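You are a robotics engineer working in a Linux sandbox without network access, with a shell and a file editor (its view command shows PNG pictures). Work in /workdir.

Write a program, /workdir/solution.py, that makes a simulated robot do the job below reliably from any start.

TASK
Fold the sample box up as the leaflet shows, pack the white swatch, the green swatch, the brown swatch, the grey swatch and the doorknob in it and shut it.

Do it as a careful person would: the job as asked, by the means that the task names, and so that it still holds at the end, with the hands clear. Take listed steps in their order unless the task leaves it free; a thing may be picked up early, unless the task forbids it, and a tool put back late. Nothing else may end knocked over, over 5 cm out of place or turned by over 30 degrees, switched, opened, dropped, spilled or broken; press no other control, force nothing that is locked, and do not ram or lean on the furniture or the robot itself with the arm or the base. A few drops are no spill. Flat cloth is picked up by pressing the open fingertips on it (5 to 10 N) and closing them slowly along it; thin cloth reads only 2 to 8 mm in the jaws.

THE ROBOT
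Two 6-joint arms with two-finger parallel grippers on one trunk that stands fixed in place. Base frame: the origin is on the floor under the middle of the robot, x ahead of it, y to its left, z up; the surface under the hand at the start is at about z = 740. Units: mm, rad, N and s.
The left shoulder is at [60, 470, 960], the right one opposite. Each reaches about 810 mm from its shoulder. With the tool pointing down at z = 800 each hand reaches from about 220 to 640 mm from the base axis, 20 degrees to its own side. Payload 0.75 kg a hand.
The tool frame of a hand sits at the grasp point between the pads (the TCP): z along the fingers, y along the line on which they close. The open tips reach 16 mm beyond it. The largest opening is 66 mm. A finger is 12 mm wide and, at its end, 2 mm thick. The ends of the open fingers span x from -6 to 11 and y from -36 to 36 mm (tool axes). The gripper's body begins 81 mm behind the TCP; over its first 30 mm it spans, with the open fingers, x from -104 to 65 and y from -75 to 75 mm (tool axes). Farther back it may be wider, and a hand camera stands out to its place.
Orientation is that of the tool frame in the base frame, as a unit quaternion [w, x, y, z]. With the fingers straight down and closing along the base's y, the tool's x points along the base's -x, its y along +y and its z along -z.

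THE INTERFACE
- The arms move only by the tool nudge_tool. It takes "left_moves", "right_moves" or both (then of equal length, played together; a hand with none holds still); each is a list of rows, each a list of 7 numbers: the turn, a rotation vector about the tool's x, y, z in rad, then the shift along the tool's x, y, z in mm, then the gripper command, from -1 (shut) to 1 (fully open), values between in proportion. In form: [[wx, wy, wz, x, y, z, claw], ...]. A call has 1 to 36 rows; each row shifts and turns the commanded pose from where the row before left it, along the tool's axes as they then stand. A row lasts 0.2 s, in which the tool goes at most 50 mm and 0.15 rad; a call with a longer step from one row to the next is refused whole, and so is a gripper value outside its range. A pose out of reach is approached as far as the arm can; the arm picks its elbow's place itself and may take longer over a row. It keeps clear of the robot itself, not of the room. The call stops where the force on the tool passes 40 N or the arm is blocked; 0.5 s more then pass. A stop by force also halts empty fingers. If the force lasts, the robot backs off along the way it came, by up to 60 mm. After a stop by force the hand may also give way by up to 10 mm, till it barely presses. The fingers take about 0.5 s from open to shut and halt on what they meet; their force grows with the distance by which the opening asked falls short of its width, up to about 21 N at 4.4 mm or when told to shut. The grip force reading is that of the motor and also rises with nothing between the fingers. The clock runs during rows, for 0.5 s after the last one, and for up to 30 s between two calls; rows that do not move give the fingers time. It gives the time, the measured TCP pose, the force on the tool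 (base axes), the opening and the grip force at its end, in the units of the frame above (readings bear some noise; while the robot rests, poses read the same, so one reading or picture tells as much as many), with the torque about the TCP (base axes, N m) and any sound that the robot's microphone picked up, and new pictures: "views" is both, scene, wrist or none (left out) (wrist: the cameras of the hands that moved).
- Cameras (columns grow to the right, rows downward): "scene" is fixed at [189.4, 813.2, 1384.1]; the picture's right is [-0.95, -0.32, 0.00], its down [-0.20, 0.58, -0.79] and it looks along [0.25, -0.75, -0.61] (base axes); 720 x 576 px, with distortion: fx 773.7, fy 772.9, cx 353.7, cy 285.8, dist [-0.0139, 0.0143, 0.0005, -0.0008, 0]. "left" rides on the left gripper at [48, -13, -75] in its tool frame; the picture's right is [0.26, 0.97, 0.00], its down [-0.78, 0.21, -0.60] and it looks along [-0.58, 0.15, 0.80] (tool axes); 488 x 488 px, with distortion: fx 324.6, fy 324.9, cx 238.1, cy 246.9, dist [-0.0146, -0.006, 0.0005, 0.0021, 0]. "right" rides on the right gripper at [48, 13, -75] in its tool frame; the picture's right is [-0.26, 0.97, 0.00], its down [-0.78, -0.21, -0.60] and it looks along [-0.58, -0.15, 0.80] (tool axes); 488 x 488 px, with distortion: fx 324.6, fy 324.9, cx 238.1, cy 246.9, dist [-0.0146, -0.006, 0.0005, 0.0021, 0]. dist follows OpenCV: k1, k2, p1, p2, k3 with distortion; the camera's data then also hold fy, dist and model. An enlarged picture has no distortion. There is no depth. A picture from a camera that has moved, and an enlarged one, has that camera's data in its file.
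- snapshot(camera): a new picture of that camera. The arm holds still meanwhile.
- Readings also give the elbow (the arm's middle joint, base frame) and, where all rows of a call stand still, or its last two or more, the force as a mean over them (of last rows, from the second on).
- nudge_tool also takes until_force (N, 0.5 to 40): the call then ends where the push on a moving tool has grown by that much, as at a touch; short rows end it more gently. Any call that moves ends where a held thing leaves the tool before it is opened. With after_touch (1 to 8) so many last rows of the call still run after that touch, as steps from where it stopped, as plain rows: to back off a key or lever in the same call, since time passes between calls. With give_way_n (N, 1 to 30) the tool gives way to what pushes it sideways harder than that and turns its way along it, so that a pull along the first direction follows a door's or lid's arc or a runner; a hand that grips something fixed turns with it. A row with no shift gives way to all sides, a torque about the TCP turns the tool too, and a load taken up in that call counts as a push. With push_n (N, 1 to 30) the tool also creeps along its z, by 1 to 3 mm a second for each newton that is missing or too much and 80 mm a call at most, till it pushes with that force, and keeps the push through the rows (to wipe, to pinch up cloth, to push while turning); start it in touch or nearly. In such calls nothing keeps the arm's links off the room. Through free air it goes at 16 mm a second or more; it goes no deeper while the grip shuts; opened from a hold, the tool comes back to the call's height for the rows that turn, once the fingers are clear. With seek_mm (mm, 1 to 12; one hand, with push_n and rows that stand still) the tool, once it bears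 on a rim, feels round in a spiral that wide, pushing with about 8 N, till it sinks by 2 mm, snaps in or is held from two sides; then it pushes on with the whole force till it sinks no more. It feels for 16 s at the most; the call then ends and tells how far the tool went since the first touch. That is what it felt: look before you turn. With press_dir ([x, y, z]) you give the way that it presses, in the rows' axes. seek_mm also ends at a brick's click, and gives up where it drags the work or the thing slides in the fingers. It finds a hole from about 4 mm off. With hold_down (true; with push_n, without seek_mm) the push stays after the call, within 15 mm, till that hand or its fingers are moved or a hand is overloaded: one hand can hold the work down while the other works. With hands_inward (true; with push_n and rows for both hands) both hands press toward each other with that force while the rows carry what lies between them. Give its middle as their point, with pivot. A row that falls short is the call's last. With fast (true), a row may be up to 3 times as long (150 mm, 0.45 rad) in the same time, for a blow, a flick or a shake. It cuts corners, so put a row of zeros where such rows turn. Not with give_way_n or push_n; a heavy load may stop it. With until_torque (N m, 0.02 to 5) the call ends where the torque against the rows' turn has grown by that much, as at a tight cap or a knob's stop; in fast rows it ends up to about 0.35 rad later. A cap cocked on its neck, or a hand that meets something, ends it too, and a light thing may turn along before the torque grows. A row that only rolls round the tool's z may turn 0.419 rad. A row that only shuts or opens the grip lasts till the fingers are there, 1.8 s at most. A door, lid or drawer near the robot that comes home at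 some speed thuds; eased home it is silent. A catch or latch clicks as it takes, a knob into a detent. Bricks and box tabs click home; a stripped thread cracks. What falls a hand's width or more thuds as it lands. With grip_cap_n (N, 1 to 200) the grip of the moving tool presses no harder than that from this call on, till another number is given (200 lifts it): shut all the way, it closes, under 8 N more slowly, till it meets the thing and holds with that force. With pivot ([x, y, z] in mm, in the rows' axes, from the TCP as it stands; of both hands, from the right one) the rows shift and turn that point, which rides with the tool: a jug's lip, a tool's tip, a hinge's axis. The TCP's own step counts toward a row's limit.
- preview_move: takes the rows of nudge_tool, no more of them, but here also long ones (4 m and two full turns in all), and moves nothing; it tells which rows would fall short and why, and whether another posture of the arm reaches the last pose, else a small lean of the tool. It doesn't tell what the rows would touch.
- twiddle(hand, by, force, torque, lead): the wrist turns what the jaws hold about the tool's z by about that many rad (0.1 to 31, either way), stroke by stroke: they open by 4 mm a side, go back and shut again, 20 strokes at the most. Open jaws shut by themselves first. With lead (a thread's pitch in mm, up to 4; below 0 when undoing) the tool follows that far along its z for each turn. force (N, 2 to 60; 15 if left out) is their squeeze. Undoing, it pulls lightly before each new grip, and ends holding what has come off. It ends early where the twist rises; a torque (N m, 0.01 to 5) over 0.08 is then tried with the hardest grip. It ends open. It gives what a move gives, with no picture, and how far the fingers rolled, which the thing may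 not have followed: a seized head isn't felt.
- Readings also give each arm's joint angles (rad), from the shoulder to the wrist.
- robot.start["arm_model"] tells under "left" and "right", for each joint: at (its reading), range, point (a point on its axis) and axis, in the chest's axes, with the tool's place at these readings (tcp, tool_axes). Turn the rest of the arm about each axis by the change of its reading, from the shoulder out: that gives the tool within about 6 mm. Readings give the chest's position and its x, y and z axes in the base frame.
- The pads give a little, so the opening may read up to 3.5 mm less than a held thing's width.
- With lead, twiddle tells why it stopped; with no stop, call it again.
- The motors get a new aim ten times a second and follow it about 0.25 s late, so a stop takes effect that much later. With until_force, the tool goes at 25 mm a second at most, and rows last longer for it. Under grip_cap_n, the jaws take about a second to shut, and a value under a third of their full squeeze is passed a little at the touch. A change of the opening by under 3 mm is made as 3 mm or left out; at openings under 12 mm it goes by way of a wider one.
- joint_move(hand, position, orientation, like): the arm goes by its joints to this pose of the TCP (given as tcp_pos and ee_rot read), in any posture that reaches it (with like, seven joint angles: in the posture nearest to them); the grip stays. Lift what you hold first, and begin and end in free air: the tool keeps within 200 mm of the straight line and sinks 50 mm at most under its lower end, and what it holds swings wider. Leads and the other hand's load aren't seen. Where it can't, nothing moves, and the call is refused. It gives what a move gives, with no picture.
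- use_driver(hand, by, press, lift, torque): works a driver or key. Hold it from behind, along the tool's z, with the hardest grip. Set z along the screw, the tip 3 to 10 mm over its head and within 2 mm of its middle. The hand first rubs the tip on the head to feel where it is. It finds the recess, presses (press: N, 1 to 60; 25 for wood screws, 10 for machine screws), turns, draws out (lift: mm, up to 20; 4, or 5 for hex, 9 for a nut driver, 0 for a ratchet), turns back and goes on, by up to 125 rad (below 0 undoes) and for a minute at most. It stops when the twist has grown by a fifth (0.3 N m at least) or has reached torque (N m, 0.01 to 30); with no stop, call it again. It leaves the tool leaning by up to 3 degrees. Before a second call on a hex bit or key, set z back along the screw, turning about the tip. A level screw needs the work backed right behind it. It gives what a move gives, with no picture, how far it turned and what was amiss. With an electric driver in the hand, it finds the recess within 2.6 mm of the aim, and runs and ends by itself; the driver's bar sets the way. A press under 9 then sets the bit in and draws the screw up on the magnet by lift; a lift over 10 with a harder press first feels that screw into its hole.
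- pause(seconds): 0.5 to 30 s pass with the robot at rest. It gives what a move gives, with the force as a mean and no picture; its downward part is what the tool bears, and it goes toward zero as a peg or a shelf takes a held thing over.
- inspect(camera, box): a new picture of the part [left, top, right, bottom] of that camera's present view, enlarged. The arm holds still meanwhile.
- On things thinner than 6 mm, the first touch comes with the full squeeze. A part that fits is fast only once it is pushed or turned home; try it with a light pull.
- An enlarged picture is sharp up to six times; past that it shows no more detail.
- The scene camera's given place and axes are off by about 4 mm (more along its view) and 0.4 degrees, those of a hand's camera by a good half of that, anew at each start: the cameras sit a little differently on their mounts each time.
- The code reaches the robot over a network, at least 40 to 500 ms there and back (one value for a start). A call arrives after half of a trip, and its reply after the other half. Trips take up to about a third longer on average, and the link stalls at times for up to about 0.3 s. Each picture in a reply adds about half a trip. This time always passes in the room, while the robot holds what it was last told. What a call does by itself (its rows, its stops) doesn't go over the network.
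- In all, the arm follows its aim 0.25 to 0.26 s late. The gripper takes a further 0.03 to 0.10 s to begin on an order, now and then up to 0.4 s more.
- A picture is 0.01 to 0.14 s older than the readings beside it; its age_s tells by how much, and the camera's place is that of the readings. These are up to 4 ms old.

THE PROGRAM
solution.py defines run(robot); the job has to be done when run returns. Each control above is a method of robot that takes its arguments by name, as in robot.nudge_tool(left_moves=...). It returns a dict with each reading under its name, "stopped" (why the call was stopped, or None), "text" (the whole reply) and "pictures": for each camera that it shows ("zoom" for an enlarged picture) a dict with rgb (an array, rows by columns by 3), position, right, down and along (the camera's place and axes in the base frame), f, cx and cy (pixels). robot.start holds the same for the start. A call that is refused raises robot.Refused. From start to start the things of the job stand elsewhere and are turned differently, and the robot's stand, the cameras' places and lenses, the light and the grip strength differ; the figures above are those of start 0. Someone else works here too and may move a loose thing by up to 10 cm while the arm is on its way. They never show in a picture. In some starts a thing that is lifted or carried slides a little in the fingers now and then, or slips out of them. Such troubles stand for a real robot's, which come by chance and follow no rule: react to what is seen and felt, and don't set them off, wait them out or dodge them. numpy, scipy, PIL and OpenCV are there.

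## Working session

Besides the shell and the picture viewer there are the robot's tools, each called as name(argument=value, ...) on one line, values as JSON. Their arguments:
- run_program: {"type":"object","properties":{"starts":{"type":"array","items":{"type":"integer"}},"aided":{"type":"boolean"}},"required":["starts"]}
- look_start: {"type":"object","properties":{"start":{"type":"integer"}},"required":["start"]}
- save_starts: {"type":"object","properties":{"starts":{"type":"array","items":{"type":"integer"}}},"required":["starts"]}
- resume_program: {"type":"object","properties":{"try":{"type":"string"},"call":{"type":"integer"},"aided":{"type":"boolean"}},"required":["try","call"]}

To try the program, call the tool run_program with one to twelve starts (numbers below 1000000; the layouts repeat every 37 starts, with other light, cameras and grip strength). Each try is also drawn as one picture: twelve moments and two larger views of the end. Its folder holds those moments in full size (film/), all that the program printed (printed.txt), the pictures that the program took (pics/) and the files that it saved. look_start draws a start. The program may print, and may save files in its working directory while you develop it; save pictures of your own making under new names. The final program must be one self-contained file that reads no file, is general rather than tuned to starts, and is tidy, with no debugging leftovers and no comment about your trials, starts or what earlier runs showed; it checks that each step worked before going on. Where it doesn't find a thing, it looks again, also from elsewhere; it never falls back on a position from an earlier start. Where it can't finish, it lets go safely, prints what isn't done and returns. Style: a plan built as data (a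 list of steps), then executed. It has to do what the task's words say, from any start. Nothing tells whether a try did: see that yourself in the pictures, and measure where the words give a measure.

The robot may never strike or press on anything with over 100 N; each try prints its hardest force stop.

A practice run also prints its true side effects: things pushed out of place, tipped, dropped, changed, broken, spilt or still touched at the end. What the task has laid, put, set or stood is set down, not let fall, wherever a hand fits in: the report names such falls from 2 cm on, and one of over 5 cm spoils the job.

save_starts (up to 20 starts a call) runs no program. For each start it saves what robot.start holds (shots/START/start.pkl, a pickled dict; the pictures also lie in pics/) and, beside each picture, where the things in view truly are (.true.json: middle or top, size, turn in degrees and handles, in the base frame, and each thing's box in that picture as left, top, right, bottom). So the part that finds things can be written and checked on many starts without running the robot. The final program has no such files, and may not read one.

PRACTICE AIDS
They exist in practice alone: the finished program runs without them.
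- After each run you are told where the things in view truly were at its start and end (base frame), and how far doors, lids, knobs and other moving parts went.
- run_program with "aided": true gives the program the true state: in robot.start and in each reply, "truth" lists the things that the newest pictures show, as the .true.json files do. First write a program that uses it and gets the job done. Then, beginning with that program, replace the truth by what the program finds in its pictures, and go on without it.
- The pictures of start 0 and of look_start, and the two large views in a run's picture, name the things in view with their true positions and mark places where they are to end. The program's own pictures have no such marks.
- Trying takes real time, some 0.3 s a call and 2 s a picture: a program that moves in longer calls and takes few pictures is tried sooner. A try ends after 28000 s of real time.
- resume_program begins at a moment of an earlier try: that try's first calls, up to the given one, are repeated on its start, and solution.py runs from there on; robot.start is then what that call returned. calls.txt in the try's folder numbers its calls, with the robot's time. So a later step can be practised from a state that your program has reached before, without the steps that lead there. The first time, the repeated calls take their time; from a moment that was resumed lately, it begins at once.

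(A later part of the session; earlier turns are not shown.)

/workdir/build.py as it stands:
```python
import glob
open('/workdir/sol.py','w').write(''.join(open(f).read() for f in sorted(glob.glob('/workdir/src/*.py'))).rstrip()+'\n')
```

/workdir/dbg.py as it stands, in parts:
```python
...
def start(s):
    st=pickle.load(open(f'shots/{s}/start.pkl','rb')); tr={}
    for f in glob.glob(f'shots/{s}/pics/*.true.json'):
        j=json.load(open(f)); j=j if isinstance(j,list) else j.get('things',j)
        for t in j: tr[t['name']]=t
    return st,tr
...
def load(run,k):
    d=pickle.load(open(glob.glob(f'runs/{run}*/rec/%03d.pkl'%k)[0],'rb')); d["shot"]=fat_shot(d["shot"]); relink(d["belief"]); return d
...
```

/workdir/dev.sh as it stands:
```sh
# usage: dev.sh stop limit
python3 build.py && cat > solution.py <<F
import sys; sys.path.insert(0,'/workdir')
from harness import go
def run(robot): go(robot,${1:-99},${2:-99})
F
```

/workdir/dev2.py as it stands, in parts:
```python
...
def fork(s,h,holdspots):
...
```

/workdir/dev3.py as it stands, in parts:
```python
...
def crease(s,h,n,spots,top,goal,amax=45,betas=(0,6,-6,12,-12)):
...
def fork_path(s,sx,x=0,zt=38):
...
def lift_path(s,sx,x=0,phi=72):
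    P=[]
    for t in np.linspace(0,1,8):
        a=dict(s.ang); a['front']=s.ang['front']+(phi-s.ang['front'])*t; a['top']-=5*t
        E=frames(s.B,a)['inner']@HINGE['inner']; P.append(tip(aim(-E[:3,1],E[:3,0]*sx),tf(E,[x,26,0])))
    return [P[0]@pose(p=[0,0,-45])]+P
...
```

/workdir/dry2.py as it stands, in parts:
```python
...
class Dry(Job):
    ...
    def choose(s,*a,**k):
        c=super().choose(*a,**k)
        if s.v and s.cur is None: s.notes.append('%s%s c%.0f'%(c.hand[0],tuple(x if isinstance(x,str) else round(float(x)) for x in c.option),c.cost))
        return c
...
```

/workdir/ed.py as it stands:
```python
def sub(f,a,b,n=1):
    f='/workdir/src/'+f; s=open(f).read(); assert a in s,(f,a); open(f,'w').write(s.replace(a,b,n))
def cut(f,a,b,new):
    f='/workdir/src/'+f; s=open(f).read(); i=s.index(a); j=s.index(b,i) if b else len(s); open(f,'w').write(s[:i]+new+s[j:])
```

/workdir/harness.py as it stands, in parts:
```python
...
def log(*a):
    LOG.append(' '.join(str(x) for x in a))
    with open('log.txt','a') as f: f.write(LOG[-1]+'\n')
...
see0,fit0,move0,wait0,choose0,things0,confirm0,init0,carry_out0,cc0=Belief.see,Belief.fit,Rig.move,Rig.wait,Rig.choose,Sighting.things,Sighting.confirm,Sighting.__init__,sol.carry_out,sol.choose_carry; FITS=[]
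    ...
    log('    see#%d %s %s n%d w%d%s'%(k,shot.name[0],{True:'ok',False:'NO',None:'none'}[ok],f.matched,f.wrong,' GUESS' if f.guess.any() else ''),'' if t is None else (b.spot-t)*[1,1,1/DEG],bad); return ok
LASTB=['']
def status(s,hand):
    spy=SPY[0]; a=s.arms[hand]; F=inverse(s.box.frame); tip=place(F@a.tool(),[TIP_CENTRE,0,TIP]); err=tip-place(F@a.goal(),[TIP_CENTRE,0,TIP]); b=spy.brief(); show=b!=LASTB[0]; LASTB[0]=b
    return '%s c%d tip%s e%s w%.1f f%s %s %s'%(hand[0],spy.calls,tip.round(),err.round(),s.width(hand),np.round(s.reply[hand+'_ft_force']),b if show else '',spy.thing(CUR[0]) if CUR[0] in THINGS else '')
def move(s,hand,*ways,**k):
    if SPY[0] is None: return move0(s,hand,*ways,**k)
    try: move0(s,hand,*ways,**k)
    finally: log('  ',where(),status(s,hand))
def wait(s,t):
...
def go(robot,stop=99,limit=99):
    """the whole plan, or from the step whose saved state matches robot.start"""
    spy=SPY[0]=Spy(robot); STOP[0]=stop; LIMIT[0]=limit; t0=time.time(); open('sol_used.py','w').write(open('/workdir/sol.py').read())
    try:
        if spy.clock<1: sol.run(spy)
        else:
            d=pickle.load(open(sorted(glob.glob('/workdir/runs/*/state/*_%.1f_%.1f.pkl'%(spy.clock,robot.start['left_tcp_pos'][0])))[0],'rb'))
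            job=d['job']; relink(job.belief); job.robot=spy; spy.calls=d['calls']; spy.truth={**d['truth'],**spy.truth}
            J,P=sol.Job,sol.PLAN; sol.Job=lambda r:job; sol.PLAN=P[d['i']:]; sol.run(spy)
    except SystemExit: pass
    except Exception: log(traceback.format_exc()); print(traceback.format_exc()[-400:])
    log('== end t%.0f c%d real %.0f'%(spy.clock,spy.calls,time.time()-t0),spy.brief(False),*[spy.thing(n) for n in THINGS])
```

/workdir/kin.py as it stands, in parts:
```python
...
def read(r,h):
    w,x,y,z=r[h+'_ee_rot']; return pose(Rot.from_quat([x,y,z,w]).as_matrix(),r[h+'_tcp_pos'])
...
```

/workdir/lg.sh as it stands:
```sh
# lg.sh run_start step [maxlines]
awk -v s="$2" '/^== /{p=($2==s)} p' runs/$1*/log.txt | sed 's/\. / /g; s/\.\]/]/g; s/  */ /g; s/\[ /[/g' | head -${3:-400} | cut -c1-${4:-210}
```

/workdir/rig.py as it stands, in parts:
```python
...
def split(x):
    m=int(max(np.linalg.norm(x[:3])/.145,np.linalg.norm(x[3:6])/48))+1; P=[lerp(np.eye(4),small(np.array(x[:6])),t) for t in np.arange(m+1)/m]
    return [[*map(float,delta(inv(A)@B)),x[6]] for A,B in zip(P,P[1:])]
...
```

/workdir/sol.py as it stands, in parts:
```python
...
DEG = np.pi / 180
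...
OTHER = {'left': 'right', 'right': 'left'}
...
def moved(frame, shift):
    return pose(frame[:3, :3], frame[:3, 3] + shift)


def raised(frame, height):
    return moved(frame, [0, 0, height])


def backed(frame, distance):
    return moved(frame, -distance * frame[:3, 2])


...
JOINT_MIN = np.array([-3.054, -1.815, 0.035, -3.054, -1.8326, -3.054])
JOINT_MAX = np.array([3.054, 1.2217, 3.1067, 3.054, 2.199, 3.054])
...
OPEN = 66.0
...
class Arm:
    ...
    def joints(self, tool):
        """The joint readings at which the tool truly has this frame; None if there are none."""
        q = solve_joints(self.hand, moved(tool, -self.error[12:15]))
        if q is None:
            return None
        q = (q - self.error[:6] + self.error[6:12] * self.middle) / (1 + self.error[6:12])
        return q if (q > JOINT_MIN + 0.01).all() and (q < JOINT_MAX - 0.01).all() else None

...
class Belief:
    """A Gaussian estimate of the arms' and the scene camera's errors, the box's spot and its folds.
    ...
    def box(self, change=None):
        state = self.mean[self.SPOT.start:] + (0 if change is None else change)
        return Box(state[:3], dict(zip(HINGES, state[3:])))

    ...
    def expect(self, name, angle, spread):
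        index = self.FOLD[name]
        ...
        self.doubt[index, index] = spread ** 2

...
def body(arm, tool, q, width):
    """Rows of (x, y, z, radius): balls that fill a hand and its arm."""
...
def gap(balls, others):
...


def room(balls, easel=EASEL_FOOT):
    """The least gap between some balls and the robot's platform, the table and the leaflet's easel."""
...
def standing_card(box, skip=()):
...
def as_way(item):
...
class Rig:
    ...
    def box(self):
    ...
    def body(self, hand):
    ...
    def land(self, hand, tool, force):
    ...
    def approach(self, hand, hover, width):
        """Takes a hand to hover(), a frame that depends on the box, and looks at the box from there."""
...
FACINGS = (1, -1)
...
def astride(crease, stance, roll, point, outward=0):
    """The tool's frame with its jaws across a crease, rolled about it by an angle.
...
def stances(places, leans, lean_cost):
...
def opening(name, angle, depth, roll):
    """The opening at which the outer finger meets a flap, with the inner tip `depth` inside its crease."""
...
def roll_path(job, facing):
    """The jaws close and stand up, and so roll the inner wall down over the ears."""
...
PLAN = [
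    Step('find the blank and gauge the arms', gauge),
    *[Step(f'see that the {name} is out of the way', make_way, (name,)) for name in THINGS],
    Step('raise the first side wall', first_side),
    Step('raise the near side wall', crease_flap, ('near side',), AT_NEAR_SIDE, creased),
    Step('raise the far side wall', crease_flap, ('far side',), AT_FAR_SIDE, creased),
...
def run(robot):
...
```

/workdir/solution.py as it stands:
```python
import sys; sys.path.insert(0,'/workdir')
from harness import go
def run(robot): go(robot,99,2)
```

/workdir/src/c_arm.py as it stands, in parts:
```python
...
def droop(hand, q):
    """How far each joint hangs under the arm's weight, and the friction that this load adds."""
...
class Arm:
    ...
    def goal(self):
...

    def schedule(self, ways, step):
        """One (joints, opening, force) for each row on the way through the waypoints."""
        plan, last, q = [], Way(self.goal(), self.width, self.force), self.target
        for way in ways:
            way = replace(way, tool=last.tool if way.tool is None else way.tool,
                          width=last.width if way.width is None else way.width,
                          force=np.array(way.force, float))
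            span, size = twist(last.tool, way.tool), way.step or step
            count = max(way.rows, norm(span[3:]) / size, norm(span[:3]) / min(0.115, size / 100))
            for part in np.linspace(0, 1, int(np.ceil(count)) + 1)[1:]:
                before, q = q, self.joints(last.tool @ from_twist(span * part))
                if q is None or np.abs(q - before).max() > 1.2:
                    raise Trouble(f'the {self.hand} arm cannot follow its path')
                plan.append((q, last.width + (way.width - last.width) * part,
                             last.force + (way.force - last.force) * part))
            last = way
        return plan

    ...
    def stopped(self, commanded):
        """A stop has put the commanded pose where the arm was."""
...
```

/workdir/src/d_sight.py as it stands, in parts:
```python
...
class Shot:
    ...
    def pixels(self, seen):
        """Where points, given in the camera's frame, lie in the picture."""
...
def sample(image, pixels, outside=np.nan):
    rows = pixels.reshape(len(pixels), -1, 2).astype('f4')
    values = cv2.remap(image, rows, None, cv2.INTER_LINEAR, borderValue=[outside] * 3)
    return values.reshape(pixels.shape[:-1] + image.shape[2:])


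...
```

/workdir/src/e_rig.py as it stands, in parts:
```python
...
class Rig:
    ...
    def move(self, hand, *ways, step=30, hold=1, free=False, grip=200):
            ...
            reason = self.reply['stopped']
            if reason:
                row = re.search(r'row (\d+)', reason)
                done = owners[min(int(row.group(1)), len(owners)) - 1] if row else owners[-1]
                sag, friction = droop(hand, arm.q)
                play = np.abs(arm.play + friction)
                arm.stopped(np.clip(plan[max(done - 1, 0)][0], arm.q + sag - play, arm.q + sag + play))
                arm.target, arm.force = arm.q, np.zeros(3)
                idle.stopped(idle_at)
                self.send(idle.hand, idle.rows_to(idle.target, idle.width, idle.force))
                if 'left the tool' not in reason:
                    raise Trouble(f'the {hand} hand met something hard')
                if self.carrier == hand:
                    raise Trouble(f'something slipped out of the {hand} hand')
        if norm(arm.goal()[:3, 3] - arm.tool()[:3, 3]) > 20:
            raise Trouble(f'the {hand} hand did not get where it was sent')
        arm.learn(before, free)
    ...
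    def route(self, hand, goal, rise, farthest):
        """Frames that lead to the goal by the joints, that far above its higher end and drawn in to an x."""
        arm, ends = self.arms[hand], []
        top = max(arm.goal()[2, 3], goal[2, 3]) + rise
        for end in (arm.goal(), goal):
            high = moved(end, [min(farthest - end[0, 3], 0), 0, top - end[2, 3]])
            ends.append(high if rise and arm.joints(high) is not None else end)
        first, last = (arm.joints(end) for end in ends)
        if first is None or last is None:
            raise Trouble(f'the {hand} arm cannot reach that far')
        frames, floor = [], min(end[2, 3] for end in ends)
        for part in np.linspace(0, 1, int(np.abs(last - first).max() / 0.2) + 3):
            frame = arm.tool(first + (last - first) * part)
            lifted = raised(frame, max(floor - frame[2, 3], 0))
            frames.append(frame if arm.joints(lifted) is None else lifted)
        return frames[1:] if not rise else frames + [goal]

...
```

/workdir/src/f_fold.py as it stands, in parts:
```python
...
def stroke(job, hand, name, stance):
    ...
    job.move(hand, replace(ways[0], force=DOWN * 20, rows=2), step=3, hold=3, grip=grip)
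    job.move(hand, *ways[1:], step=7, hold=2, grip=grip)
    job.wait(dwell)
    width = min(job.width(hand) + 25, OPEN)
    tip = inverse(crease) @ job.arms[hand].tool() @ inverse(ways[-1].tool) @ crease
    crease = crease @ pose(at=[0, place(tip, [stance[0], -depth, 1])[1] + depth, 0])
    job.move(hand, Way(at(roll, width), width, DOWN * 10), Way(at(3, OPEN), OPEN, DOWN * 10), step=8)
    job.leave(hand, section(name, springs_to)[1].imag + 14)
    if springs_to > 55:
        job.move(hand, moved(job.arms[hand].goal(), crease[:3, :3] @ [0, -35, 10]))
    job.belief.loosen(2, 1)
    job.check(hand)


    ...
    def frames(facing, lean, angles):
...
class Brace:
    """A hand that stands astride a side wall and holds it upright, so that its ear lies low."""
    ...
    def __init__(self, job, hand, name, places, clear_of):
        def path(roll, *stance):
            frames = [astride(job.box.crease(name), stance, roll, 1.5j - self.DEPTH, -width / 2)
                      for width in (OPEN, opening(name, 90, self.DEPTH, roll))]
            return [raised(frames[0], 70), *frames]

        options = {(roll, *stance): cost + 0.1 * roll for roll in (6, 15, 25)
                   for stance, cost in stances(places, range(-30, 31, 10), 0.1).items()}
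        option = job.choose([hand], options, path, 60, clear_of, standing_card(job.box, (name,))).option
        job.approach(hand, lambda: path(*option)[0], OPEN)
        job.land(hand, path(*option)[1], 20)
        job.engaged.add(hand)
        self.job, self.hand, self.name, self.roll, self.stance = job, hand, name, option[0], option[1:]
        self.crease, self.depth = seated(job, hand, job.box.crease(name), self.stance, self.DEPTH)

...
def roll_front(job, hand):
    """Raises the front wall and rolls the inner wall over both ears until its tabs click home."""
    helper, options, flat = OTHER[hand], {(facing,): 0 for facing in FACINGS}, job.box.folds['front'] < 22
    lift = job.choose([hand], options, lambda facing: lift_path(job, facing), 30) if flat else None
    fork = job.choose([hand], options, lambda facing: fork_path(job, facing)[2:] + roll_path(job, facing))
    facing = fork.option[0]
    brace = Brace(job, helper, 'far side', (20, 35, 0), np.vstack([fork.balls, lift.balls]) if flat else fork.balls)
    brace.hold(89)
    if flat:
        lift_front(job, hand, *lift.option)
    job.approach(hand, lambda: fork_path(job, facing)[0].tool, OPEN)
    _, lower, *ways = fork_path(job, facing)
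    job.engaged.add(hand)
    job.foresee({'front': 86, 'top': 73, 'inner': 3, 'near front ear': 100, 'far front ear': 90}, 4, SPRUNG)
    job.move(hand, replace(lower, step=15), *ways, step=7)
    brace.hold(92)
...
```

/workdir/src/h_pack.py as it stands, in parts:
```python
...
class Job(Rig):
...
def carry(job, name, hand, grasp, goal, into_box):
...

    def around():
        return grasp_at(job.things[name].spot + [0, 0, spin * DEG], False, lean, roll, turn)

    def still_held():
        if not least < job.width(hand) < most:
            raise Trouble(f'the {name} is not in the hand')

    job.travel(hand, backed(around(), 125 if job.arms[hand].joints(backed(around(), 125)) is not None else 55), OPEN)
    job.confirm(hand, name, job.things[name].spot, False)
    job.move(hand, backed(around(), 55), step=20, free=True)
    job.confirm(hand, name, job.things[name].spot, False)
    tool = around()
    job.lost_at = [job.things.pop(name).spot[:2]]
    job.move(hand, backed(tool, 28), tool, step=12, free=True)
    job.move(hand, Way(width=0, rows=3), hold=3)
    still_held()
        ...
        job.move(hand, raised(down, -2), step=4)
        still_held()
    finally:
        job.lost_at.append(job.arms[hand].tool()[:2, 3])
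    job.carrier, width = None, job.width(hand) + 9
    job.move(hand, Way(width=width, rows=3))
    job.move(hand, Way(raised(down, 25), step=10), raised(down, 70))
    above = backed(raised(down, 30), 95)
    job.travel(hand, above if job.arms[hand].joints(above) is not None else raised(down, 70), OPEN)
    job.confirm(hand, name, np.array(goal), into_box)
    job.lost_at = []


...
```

```bash
cd /workdir && cat > t18.py <<'E'
from dry2 import *
j=Dry(0,0); j.cur=None; j.notes=[]
for a in j.arms.values(): a.error[:]=0
for n,a in {'near side':79,'far side':79,'near front ear':77,'far front ear':77,'near back ear':90,'far back ear':90,'top':60}.items(): j.belief.expect(n,a,1)
for st in [(400,80,0),(400,50,0),(385,50,0),(385,25,0),(370,50,0),(370,25,0),(385,50,-10),(385,50,-20),(385,25,-10),(370,25,-10),(385,25,10),(370,0,0)]:
    j.belief.mean[Belief.SPOT]=np.multiply(st,[1,1,DEG]); out=[]
    opts={(f,):0 for f in FACINGS}
    try:
        lift=j.choose(['left'],opts,lambda f:lift_path(j,f),30); fork=j.choose(['left'],opts,lambda f:fork_path(j,f)[2:]+roll_path(j,f))
    except Trouble: print(st,'no fork'); continue
    for name,places,cl in (('far side',(20,35,0,50),np.vstack([fork.balls,lift.balls])),('near side',(-20,-35,0,-50),fork.balls)):
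        def path(roll,*stance):
            fr=[astride(j.box.crease(name),stance,roll,1.5j-35,-w/2) for w in (OPEN,opening(name,90,35,roll))]; return [raised(fr[0],70),*fr]
        o={(roll,*s):c+.1*roll for roll in (6,15,25) for s,c in stances(places,range(-40,41,10),.1).items()}
        try:
            c=j.choose(['right'],o,path,60,cl,standing_card(j.box,(name,))); Q=np.array([j.arms['right'].joints(w) for w in path(*c.option)])
            out.append((c.option,round(c.cost),'m',round(min((Q-JOINT_MIN).min(),(JOINT_MAX-Q).min(),Q[:,4].min()-.15,(Q[:,2].min()-.35)/2)/DEG),'g',round(room(c.balls)),round(gap(c.balls,cl)),round(gap(c.balls,standing_card(j.box,(name,))))))
        except Trouble: out.append(None)
    print(st,round(lift.cost),fork.option,round(fork.cost),out)
E
python3 t18.py | sed "s/'//g;s/ //g"; grep -n "def brace" -A22 dev3.py | head -50; bash lg.sh 063_start0 14 5
```

```text
(400,80,0)0(-1,)0[((25,20,40,-1),39,m,8,g,31,8,4),((6,-35,-20,1),3,m,20,g,51,43,12)]
(400,50,0)0(-1,)0[((6,35,30,-1),39,m,8,g,52,15,1),((6,-35,-20,1),3,m,25,g,51,43,12)]
(385,50,0)0(-1,)0[((6,35,30,-1),37,m,11,g,52,15,1),((6,-35,-20,1),3,m,26,g,36,43,12)]
(385,25,0)1(-1,)0[((6,35,30,-1),35,m,15,g,52,15,1),((6,-35,-20,1),3,m,27,g,36,43,12)]
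(370,50,0)0(-1,)0[((6,35,30,-1),36,m,13,g,52,15,1),((6,-35,-20,1),3,m,27,g,22,43,12)]
(370,25,0)0(-1,)0[((6,35,30,-1),35,m,17,g,52,15,1),((6,-35,-20,1),3,m,26,g,22,43,12)]
(385,50,-10)0(-1,)0[((6,35,30,-1),35,m,17,g,52,15,1),((6,-35,-20,1),3,m,22,g,27,43,12)]
(385,50,-20)0(-1,)0[((6,35,30,-1),35,m,14,g,52,15,1),((6,-50,-20,-1),6,m,25,g,21,36,11)]
(385,25,-10)0(-1,)0[((6,35,30,-1),35,m,20,g,52,15,1),((6,-35,-20,1),3,m,24,g,27,43,12)]
(370,25,-10)0(-1,)0[((6,35,30,-1),35,m,18,g,52,15,1),((6,-50,0,1),6,m,13,g,19,37,13)]
(385,25,10)2(-1,)0[((25,20,40,-1),34,m,15,g,31,8,4),((6,-35,-20,1),3,m,29,g,50,43,12)]
(370,0,0)4(-1,)0[((6,35,30,-1),35,m,20,g,52,15,1),((6,-35,-20,1),3,m,23,g,22,43,12)]
89:def brace_w(n,d,th,al):
90-    y,z=(rx(-al*D)@[0,profile(n,th)[1][0]+d,profile(n,th)[1][1]-1.5])[1:]; return y-z*np.tan(5*D)
91:def brace(s,h,n,avoid,spots,th=89,d=35):
92-    arm=s.arm[h]
93-    def path(k):
94-        P=[s.jaws(s.crease(n),k[3],k[1],k[2],[k[0],-d,1.5],-w/2) for w in (66,brace_w(n,d,90,k[3]))]
95-        return [up(P[0],70)]+P
96-    _,m,A,k=s.best(h,[(i*.3+abs(beta)*.1+al*.1,path((x,beta,sx,al)),(x,beta,sx,al)) for i,x in enumerate(spots) for beta in (0,10,-10,20,-20,30,-30) for sx in(1,-1) for al in (6,15,25)],avoid,60,(n,))
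97-    print('brace',n,m,k); x,beta,sx,al=k; s.claim[h]=A
98-    s.travel(grip=1,views='wrist',**{h:path(k)[0]}); s.sync(); H=s.crease(n); s.land(h,path(k)[1],20)
99-    p=tf(inv(H)@arm.true(),[5.5*sx*np.sign(beta),sx*33,15.5]); s.braced=(H@pose(p=[p[0]-x,p[1]+d,p[2]-1]),k,d,-p[1],n); tighten(s,h,th)
100-def tighten(s,h,th):
101-    H,(x,beta,sx,al),d,dd,n=s.braced; w=brace_w(n,dd,th,al)
102-    s.move(step=3,views='wrist',opt=dict(grip_cap_n=200),**{h:W(s.jaws(H,al,beta,sx,[x,-d,1],-w/2),G(w+1.5),DOWN*20)}); s.rep(' braced w%.0f'%w,h)
103-def unbrace(s,h):
104-    H,(x,beta,sx,al),d,dd,n=s.braced
105-    s.move(step=5,**{h:W(s.jaws(H,al,beta,sx,[x,-d,1],-33),1,DOWN*12)}); s.leave(h,80); s.claim[h]=None
106-def fork_path(s,sx,x=0,zt=38):
107-    H=s.crease('front'); f=lambda y,z:H[:3,:3]@[0,y,z]
108-    def key(y,z,al,w,F=(0,0)): return W(s.jaws(H,al,0,sx,[x,y,z],w/2),G(w),f(*F))
109-    def arc(F,V,s1,s2,f):
110-        T=min(88,V-8); L=rx(F*D)@([0,51.2,0]+rx(T*D)@[0,6.8,0]+rx(V*D)@[0,s1,-1.5]); Tr=rx(F*D)@[0,s2,-1.5]; d=Tr-L
111-        return key(*Tr[1:],min(0,np.arctan2(d[2],d[1])/D),np.linalg.norm(d),f)
112-    p=rx(s.ang['front']*D)@[0,40,-17]; p[2]=max(p[2],6)
113-    return [[key(p[1]+35,p[2]+45,-52,66),key(p[1]+35,p[2]+15,-52,66),key(*p[1:],-52,66)],[key(*(rx(62*D)@[0,zt,-1.5])[1:],-55,66,(-3,1)),key(*(rx(80*D)@[0,zt,-1.5])[1:],-58,66,(-6,0)),key(1,zt,-58,66,(-8,0))],
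== 14 raise the front wall and lock it over the ears t668 c326 box(402,76,0,t0) nS=79 fS=77 nFE=77 fFE=77 nBE=91 fBE=90 T=60
 choice roll_front:1566<carry_out:2051 l (-1,) c0
 choice roll_front:1567<carry_out:2051 l (-1,) c0
!!! Trying to raise the front wall and lock it over the ears: there is no way to reach the place choose:1015<__init__:1473<roll_front:1569<carry_out:2051 c326
 let_go:1171<carry_out:2056 l c327 tip[-15 127 73] e[0 -1 -1] w66.0 f[-6 6 1] 
```

```bash
cd /workdir && cat > e1.py <<'E'
from ed import *
sub('c_arm.py','''    def schedule(self''','''    def reaches(self, tool):
        return self.joints(tool) is not None

    def schedule(self''')
sub('e_rig.py','''high if rise and arm.joints(high) is not None else end''','''high if rise and arm.reaches(high) else end''')
sub('e_rig.py','''frame if arm.joints(lifted) is None else lifted''','''lifted if arm.reaches(lifted) else frame''')
sub('h_pack.py','''125 if job.arms[hand].joints(backed(around(), 125)) is not None else 55''','''125 if job.arms[hand].reaches(backed(around(), 125)) else 55''')
sub('h_pack.py','''above if job.arms[hand].joints(above) is not None else''','''above if job.arms[hand].reaches(above) else''')
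sub('f_fold.py','''    if springs_to > 55:
        job.move(hand, moved(job.arms[hand].goal(), crease[:3, :3] @ [0, -35, 10]))
''','''    aside = moved(job.arms[hand].goal(), crease[:3, :3] @ [0, -35, 10])
    if springs_to > 55 and job.arms[hand].reaches(aside):
        job.move(hand, aside)
''')
sub('e_rig.py','idle.stopped(idle_at)','idle.stopped(idle_at + droop(idle.hand, idle_at)[0])')
sub('d_sight.py','''    rows = pixels.reshape(len(pixels), -1, 2).astype('f4')
''','''    if not pixels.size:
        return np.zeros(pixels.shape[:-1] + image.shape[2:])
    rows = pixels.reshape(len(pixels), -1, 2).astype('f4')
''')
sub('f_fold.py','''    brace = Brace(job, helper, 'far side', (20, 35, 0), np.vstack([fork.balls, lift.balls]) if flat else fork.balls)
''','''    early = job.choose([hand], {(facing,): 0}, lambda facing: fork_path(job, facing)[2:]).balls
    brace = Brace(job, helper, 'far side', (20, 35, 0), np.vstack([early, lift.balls]) if flat else early)
''')
E
python3 e1.py; python3 - <<'E'
s=open('/workdir/harness.py').read()
s=s.replace('''    try: move0(s,hand,*ways,**k)
''','''    if sys._getframe(1).f_code.co_name in FINE and len(ways)>1:
        for w in ways: move0(s,hand,w,**{**k,'hold':0}); log('     .',status(s,hand),status(s,OTHER[hand]).split(' f[')[0])
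        return
    try: move0(s,hand,*ways,**k)
''').replace("LASTB=['']","LASTB=['']; FINE=open('/workdir/fine.txt').read().split()")
open('/workdir/harness.py','w').write(s)
E
echo "roll_front" > fine.txt; bash dev.sh 15 0; sed -i 's/lambda f:fork_path(j,f)\[2:\]+roll_path(j,f))/lambda f:fork_path(j,f)[2:]+roll_path(j,f)); early=j.choose(["left"],{fork.option:0},lambda f:fork_path(j,f)[2:])/; s/np.vstack(\[fork.balls,lift.balls\])/np.vstack([early.balls,lift.balls])/' t18.py;  python3 t18.py | sed "s/'//g;s/ //g" | head -4; sed -n '320,322p' runs/063_start5/calls.txt | cut -c1-150
```

```text
(400,80,0)0(-1,)0[((25,20,40,-1),39,m,8,g,31,8,4),((6,-35,-20,1),3,m,20,g,51,43,12)]
(400,50,0)0(-1,)0[((6,35,30,-1),39,m,8,g,52,15,1),((6,-35,-20,1),3,m,25,g,51,43,12)]
(385,50,0)0(-1,)0[((6,35,30,-1),37,m,11,g,52,15,1),((6,-35,-20,1),3,m,26,g,36,43,12)]
(385,25,0)1(-1,)0[((6,35,30,-1),35,m,15,g,52,15,1),((6,-35,-20,1),3,m,27,g,36,43,12)]
320 624.5 s nudge_tool
321 624.5 s snapshot
322 629.5 s nudge_tool
```

```bash
cd /workdir && cat > t19.py <<'E'
from dry2 import *
j=Dry(0,0); j.cur=None; j.notes=[]
for a in j.arms.values(): a.error[:]=0
for n,a in {'near side':79,'far side':79,'near front ear':77,'far front ear':77,'near back ear':90,'far back ear':90,'top':60}.items(): j.belief.expect(n,a,1)
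j.belief.mean[Belief.SPOT]=400,60,0
L,R=j.arms['left'],j.arms['right']
def B(a,ways,w): return [body(a,as_way(x).tool,a.joints(as_way(x).tool),w if as_way(x).width is None else as_way(x).width) for x in ways]
sets={'lift%d'%f:np.vstack(B(L,lift_path(j,f),30)) for f in FACINGS}; sets.update({'fork%d'%f:np.vstack(B(L,fork_path(j,f)[2:],66)) for f in FACINGS}); sets.update({'roll%d'%f:np.vstack(B(L,roll_path(j,f),66)) for f in FACINGS})
print(list(sets))
for roll in (6,20):
  for along in (0,20,35):
    for lean in (10,20,30,40):
      for facing in FACINGS:
        ws=[astride(j.box.crease('far side'),(along,lean,facing),roll,1.5j-35,-w/2) for w in (OPEN,opening('far side',90,35,roll))]
        Q=[R.joints(w) for w in ws]
        if any(q is None for q in Q): continue
        Q=np.array(Q); m=min((Q-JOINT_MIN).min(),(JOINT_MAX-Q).min(),Q[:,4].min()-.15,(Q[:,2].min()-.35)/2)/DEG
        b=np.vstack(B(R,ws,60))
        if facing<0 and m>3: print(roll,along,lean,facing,'m%.0f'%m,'card%.0f'%gap(b,standing_card(j.box,('far side',))),[round(gap(b,s)) for s in sets.values()])
E
python3 t19.py
```

```text
Traceback (most recent call last):
  File "/workdir/t19.py", line 8, in <module>
    sets={'lift%d'%f:np.vstack(B(L,lift_path(j,f),30)) for f in FACINGS}; sets.update({'fork%d'%f:np.vstack(B(L,fork_path(j,f)[2:],66)) for f in FACINGS}); sets.update({'roll%d'%f:np.vstack(B(L,roll_path(j,f),66)) for f in FACINGS})
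                               ~^^^^^^^^^^^^^^^^^^^^^
  File "/workdir/t19.py", line 7, in B
    def B(a,ways,w): return [body(a,as_way(x).tool,a.joints(as_way(x).tool),w if as_way(x).width is None else as_way(x).width) for x in ways]
                             ~~~~^^^^^^^^^^^^^^^^^^^^^^^^^^^^^^^^^^^^^^^^^^^^^^^^^^^^^^^^^^^^^^^^^^^^^^^^^^^^^^^^^^^^^^^^^^^^^
  File "/workdir/sol.py", line 872, in body
    shoulder, elbow, wrist = chain(arm.hand, q)[1][1:4]
                             ~~~~~^^^^^^^^^^^^^
  File "/workdir/sol.py", line 247, in chain
    base = rot_z(q[0])
                 ~^^^
TypeError: 'NoneType' object is not subscriptable
```

```bash
cd /workdir && sed -i 's/^sets=.*/sets={"lift":np.vstack(B(L,lift_path(j,-1),30)),"fork":np.vstack(B(L,fork_path(j,-1)[2:],66)),"roll":np.vstack(B(L,roll_path(j,-1),66))}/; s/if facing<0 and m>3/if m>3/' t19.py; python3 t19.py
```

```text
['lift', 'fork', 'roll']
6 20 40 1 m6 card11 [-21, 92, 47]
6 20 40 -1 m6 card-2 [40, 102, 72]
6 35 30 1 m5 card15 [-33, 80, 38]
6 35 30 -1 m6 card1 [36, 109, 69]
6 35 40 1 m8 card3 [-6, 104, 57]
6 35 40 -1 m9 card-11 [50, 115, 82]
20 0 30 1 m7 card1 [-36, 36, -7]
20 0 30 -1 m8 card18 [13, 71, 31]
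20 0 40 1 m10 card-5 [-37, 60, 10]
20 0 40 -1 m10 card14 [22, 86, 41]
20 20 20 1 m7 card16 [-26, 28, -10]
20 20 20 -1 m8 card26 [1, 71, 31]
20 20 30 1 m11 card11 [-42, 52, 4]
20 20 30 -1 m12 card13 [20, 86, 41]
20 20 40 1 m13 card14 [-19, 78, 25]
20 20 40 -1 m12 card1 [33, 102, 54]
20 35 10 -1 m4 card24 [-17, 69, 31]
20 35 20 1 m10 card22 [-35, 39, -4]
20 35 20 -1 m11 card15 [11, 82, 38]
20 35 30 1 m14 card17 [-32, 65, 14]
20 35 30 -1 m14 card3 [28, 98, 50]
20 35 40 1 m12 card5 [-5, 91, 37]
20 35 40 -1 m12 card-5 [43, 115, 66]
```

```bash
cd /workdir && cat > e1.py <<'E'
from ed import *
sub('f_fold.py','''    early = job.choose([hand], {(facing,): 0}, lambda facing: fork_path(job, facing)[2:]).balls
    brace = Brace(job, helper, 'far side', (20, 35, 0), np.vstack([early, lift.balls]) if flat else early)
''','''    brace = Brace(job, helper, 'far side', (20, 35, 0), np.vstack([fork.balls, lift.balls]) if flat else fork.balls)
''')
sub('f_fold.py','''            frames = [astride(job.box.crease(name), stance, roll, 1.5j - self.DEPTH, -width / 2)
                      for width in (OPEN, opening(name, 90, self.DEPTH, roll))]
            return [raised(frames[0], 70), *frames]
''','''            return [astride(job.box.crease(name), stance, roll, 1.5j - self.DEPTH, -width / 2)
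                    for width in (OPEN, opening(name, 90, self.DEPTH, roll))]
''')
sub('f_fold.py','''        job.approach(hand, lambda: path(*option)[0], OPEN)
        job.land(hand, path(*option)[1], 20)
''','''        job.approach(hand, lambda: raised(path(*option)[0], 70), OPEN)
        job.land(hand, path(*option)[0], 20)
''')
E
python3 e1.py; bash dev.sh 15 0
```

```text
(no output)
```

resume_program(try="063_start5", call=321, aided=true)

```text
start 5: the program ran to its end; ended at 625 s after 0 calls; force stops 0; side effects: none; picture: runs/064_start5/film.png
truly, at the start (base frame, mm): sample box middle [357.0, 118.0, 741.0], turned -178.0 degrees; white swatch middle [325.0, 518.0, 749.0], turned 135.0 degrees; sample box inside top [357.0, 117.0, 743.0], turned -178.0 degrees; green swatch middle [339.0, 406.0, 749.0], turned -78.0 degrees; brown swatch middle [530.0, 363.0, 749.0], turned -118.0 degrees; grey swatch middle [374.0, -381.0, 749.0], turned 57.0 degrees; doorknob middle [305.0, -473.0, 751.0], turned -180.0 degrees; sample box lid middle [365.0, -111.0, 741.0], turned to 0.0 degrees (shut 90.0, open 0.0); sample box back wall middle [361.0, 1.0, 741.0], turned to -0.0 degrees (shut 90.0, open 0.0); sample box right lid wing middle [243.0, -119.0, 741.0], turned to 0.0 degrees (shut 90.0, open 0.0); sample box left lid wing middle [487.0, -110.0, 741.0], turned to 0.0 degrees (shut 90.0, open 0.0); sample box lid flap middle [369.0, -218.0, 741.0], turned to 0.0 degrees (shut 90.0, open 0.0); sample box left back ear middle [493.0, 6.0, 741.0], turned to 0.0 degrees (shut 90.0, open 0.0); sample box inner wall middle [351.0, 293.0, 741.0], turned to -0.0 degrees (shut 90.0, open 0.0); sample box wall top middle [352.0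, 264.0, 741.0], turned to -0.0 degrees (shut 90.0, open 0.0); sample box right side middle [225.0, 113.0, 741.0], turned to 0.0 degrees (shut 90.0, open 0.0)
truly, at the end (base frame, mm): sample box middle [399.0, 75.0, 742.0], turned 180.0 degrees; white swatch middle [325.0, 518.0, 749.0], turned 135.0 degrees; sample box inside top [399.0, 74.0, 743.0], turned 180.0 degrees; green swatch middle [400.0, 416.0, 749.0], turned 179.0 degrees; brown swatch middle [506.0, 432.0, 749.0], turned -135.0 degrees; grey swatch middle [415.0, -445.0, 749.0], turned 44.0 degrees; doorknob middle [305.0, -473.0, 751.0], turned -180.0 degrees; sample box inner wall middle [399.0, 233.0, 769.0], turned to 1.4 degrees (shut 90.0, open 0.0); sample box wall top middle [399.0, 220.0, 745.0], turned to 59.9 degrees (shut 90.0, open 0.0); sample box front wall middle [399.0, 193.0, 742.0], turned to -0.0 degrees (shut 90.0, open 0.0); sample box right front ear middle [314.0, 170.0, 773.0], turned to 76.5 degrees (shut 90.0, open 0.0); sample box left front ear middle [483.0, 170.0, 772.0], turned to 77.0 degrees (shut 90.0, open 0.0); sample box right side middle [286.0, 76.0, 767.0], turned to 77.0 degrees (shut 90.0, open 0.0); sample box left side middle [510.0, 75.0, 767.0], turned to 78.2 degrees (shut 90.0, open 0.0); sample box back wall middle [399.0, -42.0, 742.0], turned to -0.0 degrees (shut 90.0, open 0.0); sample box lid flap middle [398.0, -261.0, 742.0], turned to 0.0 degrees (shut 90.0, open 0.0)
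truly, parts that move: sample box lid turns from 90 (shut) to 0 (open) degrees: 0 at the start, 0 to 0.7 on the way, 0.1 at the end; sample box back wall turns from 90 (shut) to 0 (open) degrees: -0 at the start, -0.5 to -0 on the way, -0 at the end; sample box right lid wing turns from 90 (shut) to 0 (open) degrees: 0 at the start, 0 to 0 on the way, 0 at the end; sample box left lid wing turns from 90 (shut) to 0 (open) degrees: 0 at the start, 0 to 0.3 on the way, 0.3 at the end; sample box lid flap turns from 90 (shut) to 0 (open) degrees: 0 at the start, 0 to 0 on the way, 0 at the end; sample box left back ear turns from 90 (shut) to 0 (open) degrees: 0 at the start, -0.6 to 154.1 on the way, 90.3 at the end; sample box inner wall turns from 90 (shut) to 0 (open) degrees: -0 at the start, -1.2 to 14.8 on the way, 1.4 at the end; sample box wall top turns from 90 (shut) to 0 (open) degrees: -0 at the start, -0.1 to 111.6 on the way, 59.9 at the end
Traceback (most recent call last):
  File "/workdir/harness.py", line 111, in go
    d=pickle.load(open(sorted(glob.glob('/workdir/runs/*/state/*_%.1f_%.1f.pkl'%(spy.clock,robot.start['left_tcp_pos'][0])))[0],'rb'))
                       ~~~~~~~~~~~~~~~~~~~~~~~~~~~~~~~~~~~~~~~~~~~~~~~~~~~~~~~~~~~~~~~~~~~~~~~~~~~~~~~~~~~~~~~~~~~~~~~~~~~~~^^^
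IndexError: list index out of range
```

```bash
cd /workdir; ls runs | tail -1; bash lg.sh 064 14 75 | sed 's/nBE=[0-9]* //;s/fBE=[0-9]* //; s/<carry_out:[0-9]*//' | grep -v -E "press:|travel:|land:"
```

```text
064_start5
```

```bash
cd /workdir && ls runs/063_start5 runs/063_start5/state | head -40; cat runs/064_start5/log.txt | tail -3; sed -n '1,4p;318,323p' runs/063_start5/calls.txt
```

```text
runs/063_start5:
calls.txt
film
film.png
log.txt
pics
printed.txt
rec
sol_used.py
solution.py
state

runs/063_start5/state:
00_0.0_374.6.pkl
01_43.8_288.1.pkl
02_62.2_279.6.pkl
03_88.7_408.2.pkl
04_108.9_511.2.pkl
05_127.9_513.4.pkl
06_127.9_513.4.pkl
07_221.5_417.2.pkl
08_325.5_356.8.pkl
09_325.5_356.8.pkl
10_377.2_445.7.pkl
11_411.6_309.4.pkl
12_473.3_392.0.pkl
13_519.0_394.2.pkl
14_624.5_382.8.pkl
IndexError: list index out of range

== end t624 c0 real 0 box(399,75,0,t0) nS=77 fS=78 nFE=76 fFE=77 fBE=90 T=60 white(325,518,749 y135.0 t0) green(400,416,749 y179.0 t0) brown(506,432,749 y-135.0 t0) grey (415,-445,749 y44.0 t0) doork(305,-473,751 y-180.0 t0)
1 0.1 s snapshot
2 3.0 s nudge_tool
3 3.1 s snapshot
4 6.9 s nudge_tool
318 621.3 s nudge_tool
319 623.3 s nudge_tool
320 624.5 s nudge_tool
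321 624.5 s snapshot
322 629.5 s nudge_tool
323 629.6 s snapshot
```

```bash
cd /workdir && python3 - <<'E'
s=open('/workdir/harness.py').read()
a=s.index("            d=pickle.load(open(sorted(glob"); b=s.index("            job=d['job']")
s=s[:a]+'''            def miss(f): _,t,x=map(float,os.path.basename(f)[:-4].split('_')); return abs(t-spy.clock)/10+abs(x-robot.start['left_tcp_pos'][0])
            f=min(sorted(glob.glob('/workdir/runs/*/state/*.pkl')),key=miss); log('resuming',f,miss(f)); d=pickle.load(open(f,'rb'))
'''+s[b:]
s=s.replace("print(traceback.format_exc()[-400:])","print(traceback.format_exc()[-200:])")
open('/workdir/harness.py','w').write(s)
E
python3 -c "import harness"
```

```text
(no output)
```

resume_program(try="063_start5", call=321, aided=true)

```text
start 5: the program ran to its end; ended at 625 s after 0 calls; force stops 0; side effects: none; picture: runs/065_start5/film.png
truly, at the start (base frame, mm): sample box middle [357.0, 118.0, 741.0], turned -178.0 degrees; white swatch middle [325.0, 518.0, 749.0], turned 135.0 degrees; sample box inside top [357.0, 117.0, 743.0], turned -178.0 degrees; green swatch middle [339.0, 406.0, 749.0], turned -78.0 degrees; brown swatch middle [530.0, 363.0, 749.0], turned -118.0 degrees; grey swatch middle [374.0, -381.0, 749.0], turned 57.0 degrees; doorknob middle [305.0, -473.0, 751.0], turned -180.0 degrees; sample box lid middle [365.0, -111.0, 741.0], turned to 0.0 degrees (shut 90.0, open 0.0); sample box back wall middle [361.0, 1.0, 741.0], turned to -0.0 degrees (shut 90.0, open 0.0); sample box right lid wing middle [243.0, -119.0, 741.0], turned to 0.0 degrees (shut 90.0, open 0.0); sample box left lid wing middle [487.0, -110.0, 741.0], turned to 0.0 degrees (shut 90.0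, open 0.0); sample box lid flap middle [369.0, -218.0, 741.0], turned to 0.0 degrees (shut 90.0, open 0.0); sample box left back ear middle [493.0, 6.0, 741.0], turned to 0.0 degrees (shut 90.0, open 0.0); sample box inner wall middle [351.0, 293.0, 741.0], turned to -0.0 degrees (shut 90.0, open 0.0); sample box wall top middle [352.0, 264.0, 741.0], turned to -0.0 degrees (shut 90.0, open 0.0); sample box right side middle [225.0, 113.0, 741.0], turned to 0.0 degrees (shut 90.0, open 0.0)
truly, at the end (base frame, mm): sample box middle [399.0, 75.0, 742.0], turned 180.0 degrees; white swatch middle [325.0, 518.0, 749.0], turned 135.0 degrees; sample box inside top [399.0, 74.0, 743.0], turned 180.0 degrees; green swatch middle [400.0, 416.0, 749.0], turned 179.0 degrees; brown swatch middle [506.0, 432.0, 749.0], turned -135.0 degrees; grey swatch middle [415.0, -445.0, 749.0], turned 44.0 degrees; doorknob middle [305.0, -473.0, 751.0], turned -180.0 degrees; sample box inner wall middle [399.0, 233.0, 769.0], turned to 1.4 degrees (shut 90.0, open 0.0); sample box wall top middle [399.0, 220.0, 745.0], turned to 59.9 degrees (shut 90.0, open 0.0); sample box front wall middle [399.0, 193.0, 742.0], turned to -0.0 degrees (shut 90.0, open 0.0); sample box right front ear middle [314.0, 170.0, 773.0], turned to 76.5 degrees (shut 90.0, open 0.0); sample box left front ear middle [483.0, 170.0, 772.0], turned to 77.0 degrees (shut 90.0, open 0.0); sample box right side middle [286.0, 76.0, 767.0], turned to 77.0 degrees (shut 90.0, open 0.0); sample box left side middle [510.0, 75.0, 767.0], turned to 78.2 degrees (shut 90.0, open 0.0); sample box back wall middle [399.0, -42.0, 742.0], turned to -0.0 degrees (shut 90.0, open 0.0); sample box lid flap middle [398.0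, -261.0, 742.0], turned to 0.0 degrees (shut 90.0, open 0.0)
truly, parts that move: sample box lid turns from 90 (shut) to 0 (open) degrees: 0 at the start, 0 to 0 on the way, 0 at the end; sample box back wall turns from 90 (shut) to 0 (open) degrees: -0 at the start, -0 to -0 on the way, -0 at the end; sample box right lid wing turns from 90 (shut) to 0 (open) degrees: 0 at the start, 0 to 0 on the way, 0 at the end; sample box left lid wing turns from 90 (shut) to 0 (open) degrees: 0 at the start, 0 to 0 on the way, 0 at the end; sample box lid flap turns from 90 (shut) to 0 (open) degrees: 0 at the start, 0 to 0 on the way, 0 at the end; sample box left back ear turns from 90 (shut) to 0 (open) degrees: 0 at the start, 0 to 0 on the way, 0 at the end; sample box inner wall turns from 90 (shut) to 0 (open) degrees: -0 at the start, -0 to 1.4 on the way, 1.4 at the end; sample box wall top turns from 90 (shut) to 0 (open) degrees: -0 at the start, -0 to 59.9 on the way, 59.9 at the end
^^^^^^^^^^^^^^^^^^^^^^^^^^^^^^^^^^^^^^^^^^^^^^^^^^^^^^^^^^^^^^^^^^^^^^^^^^^^^^^^^^^^^^^^^^^^^^^^^^^^^^^^^^^^
_pickle.PicklingError: Can't pickle <class 'sol.Job'>: it's not the same object as sol.Job
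```

```bash
cd /workdir; head -1 runs/065*/log.txt; bash lg.sh 065 14 75 | sed 's/nBE=[0-9]* //;s/fBE=[0-9]* //; s/<carry_out:[0-9]*//' | grep -v -E "press:|travel:|land:"
```

```text
resuming /workdir/runs/063_start5/state/14_624.5_382.8.pkl 0.0999999999999659
```

```bash
cd /workdir && python3 - <<'E'
s=open('/workdir/harness.py').read()
s=s.replace("J,P=sol.Job,sol.PLAN; sol.Job=lambda r:job; sol.PLAN=P[d['i']:]; sol.run(spy)","Job.__init__=lambda s,r:s.__dict__.update(job.__dict__); sol.PLAN=PLAN[d['i']:]; sol.run(spy)")
open('/workdir/harness.py','w').write(s)
E
python3 -c "import harness"
```

```text
(no output)
```

resume_program(try="063_start5", call=321, aided=true)

```text
start 5: the program ran to its end; ended at 747 s after 62 calls; force stops 0; side effects: sample box is still touched; sample box front is still touched; sample box roll is still touched; picture: runs/066_start5/film.png
truly, at the start (base frame, mm): sample box middle [357.0, 118.0, 741.0], turned -178.0 degrees; white swatch middle [325.0, 518.0, 749.0], turned 135.0 degrees; sample box inside top [357.0, 117.0, 743.0], turned -178.0 degrees; green swatch middle [339.0, 406.0, 749.0], turned -78.0 degrees; brown swatch middle [530.0, 363.0, 749.0], turned -118.0 degrees; grey swatch middle [374.0, -381.0, 749.0], turned 57.0 degrees; doorknob middle [305.0, -473.0, 751.0], turned -180.0 degrees; sample box lid middle [365.0, -111.0, 741.0], turned to 0.0 degrees (shut 90.0, open 0.0); sample box back wall middle [361.0, 1.0, 741.0], turned to -0.0 degrees (shut 90.0, open 0.0); sample box right lid wing middle [243.0, -119.0, 741.0], turned to 0.0 degrees (shut 90.0, open 0.0); sample box left lid wing middle [487.0, -110.0, 741.0], turned to 0.0 degrees (shut 90.0, open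 0.0); sample box lid flap middle [369.0, -218.0, 741.0], turned to 0.0 degrees (shut 90.0, open 0.0); sample box left back ear middle [493.0, 6.0, 741.0], turned to 0.0 degrees (shut 90.0, open 0.0); sample box inner wall middle [351.0, 293.0, 741.0], turned to -0.0 degrees (shut 90.0, open 0.0); sample box wall top middle [352.0, 264.0, 741.0], turned to -0.0 degrees (shut 90.0, open 0.0); sample box right side middle [225.0, 113.0, 741.0], turned to 0.0 degrees (shut 90.0, open 0.0)
truly, at the end (base frame, mm): sample box middle [388.0, 46.0, 741.0], turned -179.0 degrees; white swatch middle [325.0, 518.0, 749.0], turned 135.0 degrees; sample box inside top [388.0, 45.0, 743.0], turned -179.0 degrees; green swatch middle [400.0, 416.0, 749.0], turned 179.0 degrees; brown swatch middle [506.0, 432.0, 749.0], turned -135.0 degrees; grey swatch middle [415.0, -445.0, 749.0], turned 44.0 degrees; doorknob middle [305.0, -473.0, 751.0], turned -180.0 degrees; sample box wall top middle [385.0, 164.0, 788.0], turned to 50.6 degrees (shut 90.0, open 0.0); sample box front wall middle [385.0, 151.0, 763.0], turned to 58.3 degrees (shut 90.0, open 0.0); sample box inner wall middle [385.0, 154.0, 815.0], turned to 1.0 degrees (shut 90.0, open 0.0); sample box left front ear middle [469.0, 141.0, 772.0], turned to 80.5 degrees (shut 90.0, open 0.0); sample box back wall middle [391.0, -71.0, 741.0], turned to 0.0 degrees (shut 90.0, open 0.0); sample box left back ear middle [474.0, -40.0, 772.0], turned to 90.2 degrees (shut 90.0, open 0.0); sample box right front ear middle [301.0, 138.0, 773.0], turned to 79.8 degrees (shut 90.0, open 0.0); sample box left side middle [500.0, 49.0, 767.0], turned to 78.0 degrees (shut 90.0, open 0.0); sample box right side middle [275.0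, 44.0, 766.0], turned to 76.7 degrees (shut 90.0, open 0.0)
truly, parts that move: sample box lid turns from 90 (shut) to 0 (open) degrees: 0 at the start, 0 to 0 on the way, 0 at the end; sample box back wall turns from 90 (shut) to 0 (open) degrees: -0 at the start, -0 to 0.4 on the way, 0 at the end; sample box right lid wing turns from 90 (shut) to 0 (open) degrees: 0 at the start, 0 to 0 on the way, 0 at the end; sample box left lid wing turns from 90 (shut) to 0 (open) degrees: 0 at the start, 0 to 0.3 on the way, 0.3 at the end; sample box lid flap turns from 90 (shut) to 0 (open) degrees: 0 at the start, 0 to 0 on the way, 0 at the end; sample box left back ear turns from 90 (shut) to 0 (open) degrees: 0 at the start, 0 to 90.3 on the way, 90.2 at the end; sample box inner wall turns from 90 (shut) to 0 (open) degrees: -0 at the start, -0 to 14.9 on the way, 1 at the end; sample box wall top turns from 90 (shut) to 0 (open) degrees: -0 at the start, -0 to 101.9 on the way, 50.6 at the end
Trying to raise the front wall and lock it over the ears: the left hand did not get where it was sent.
```

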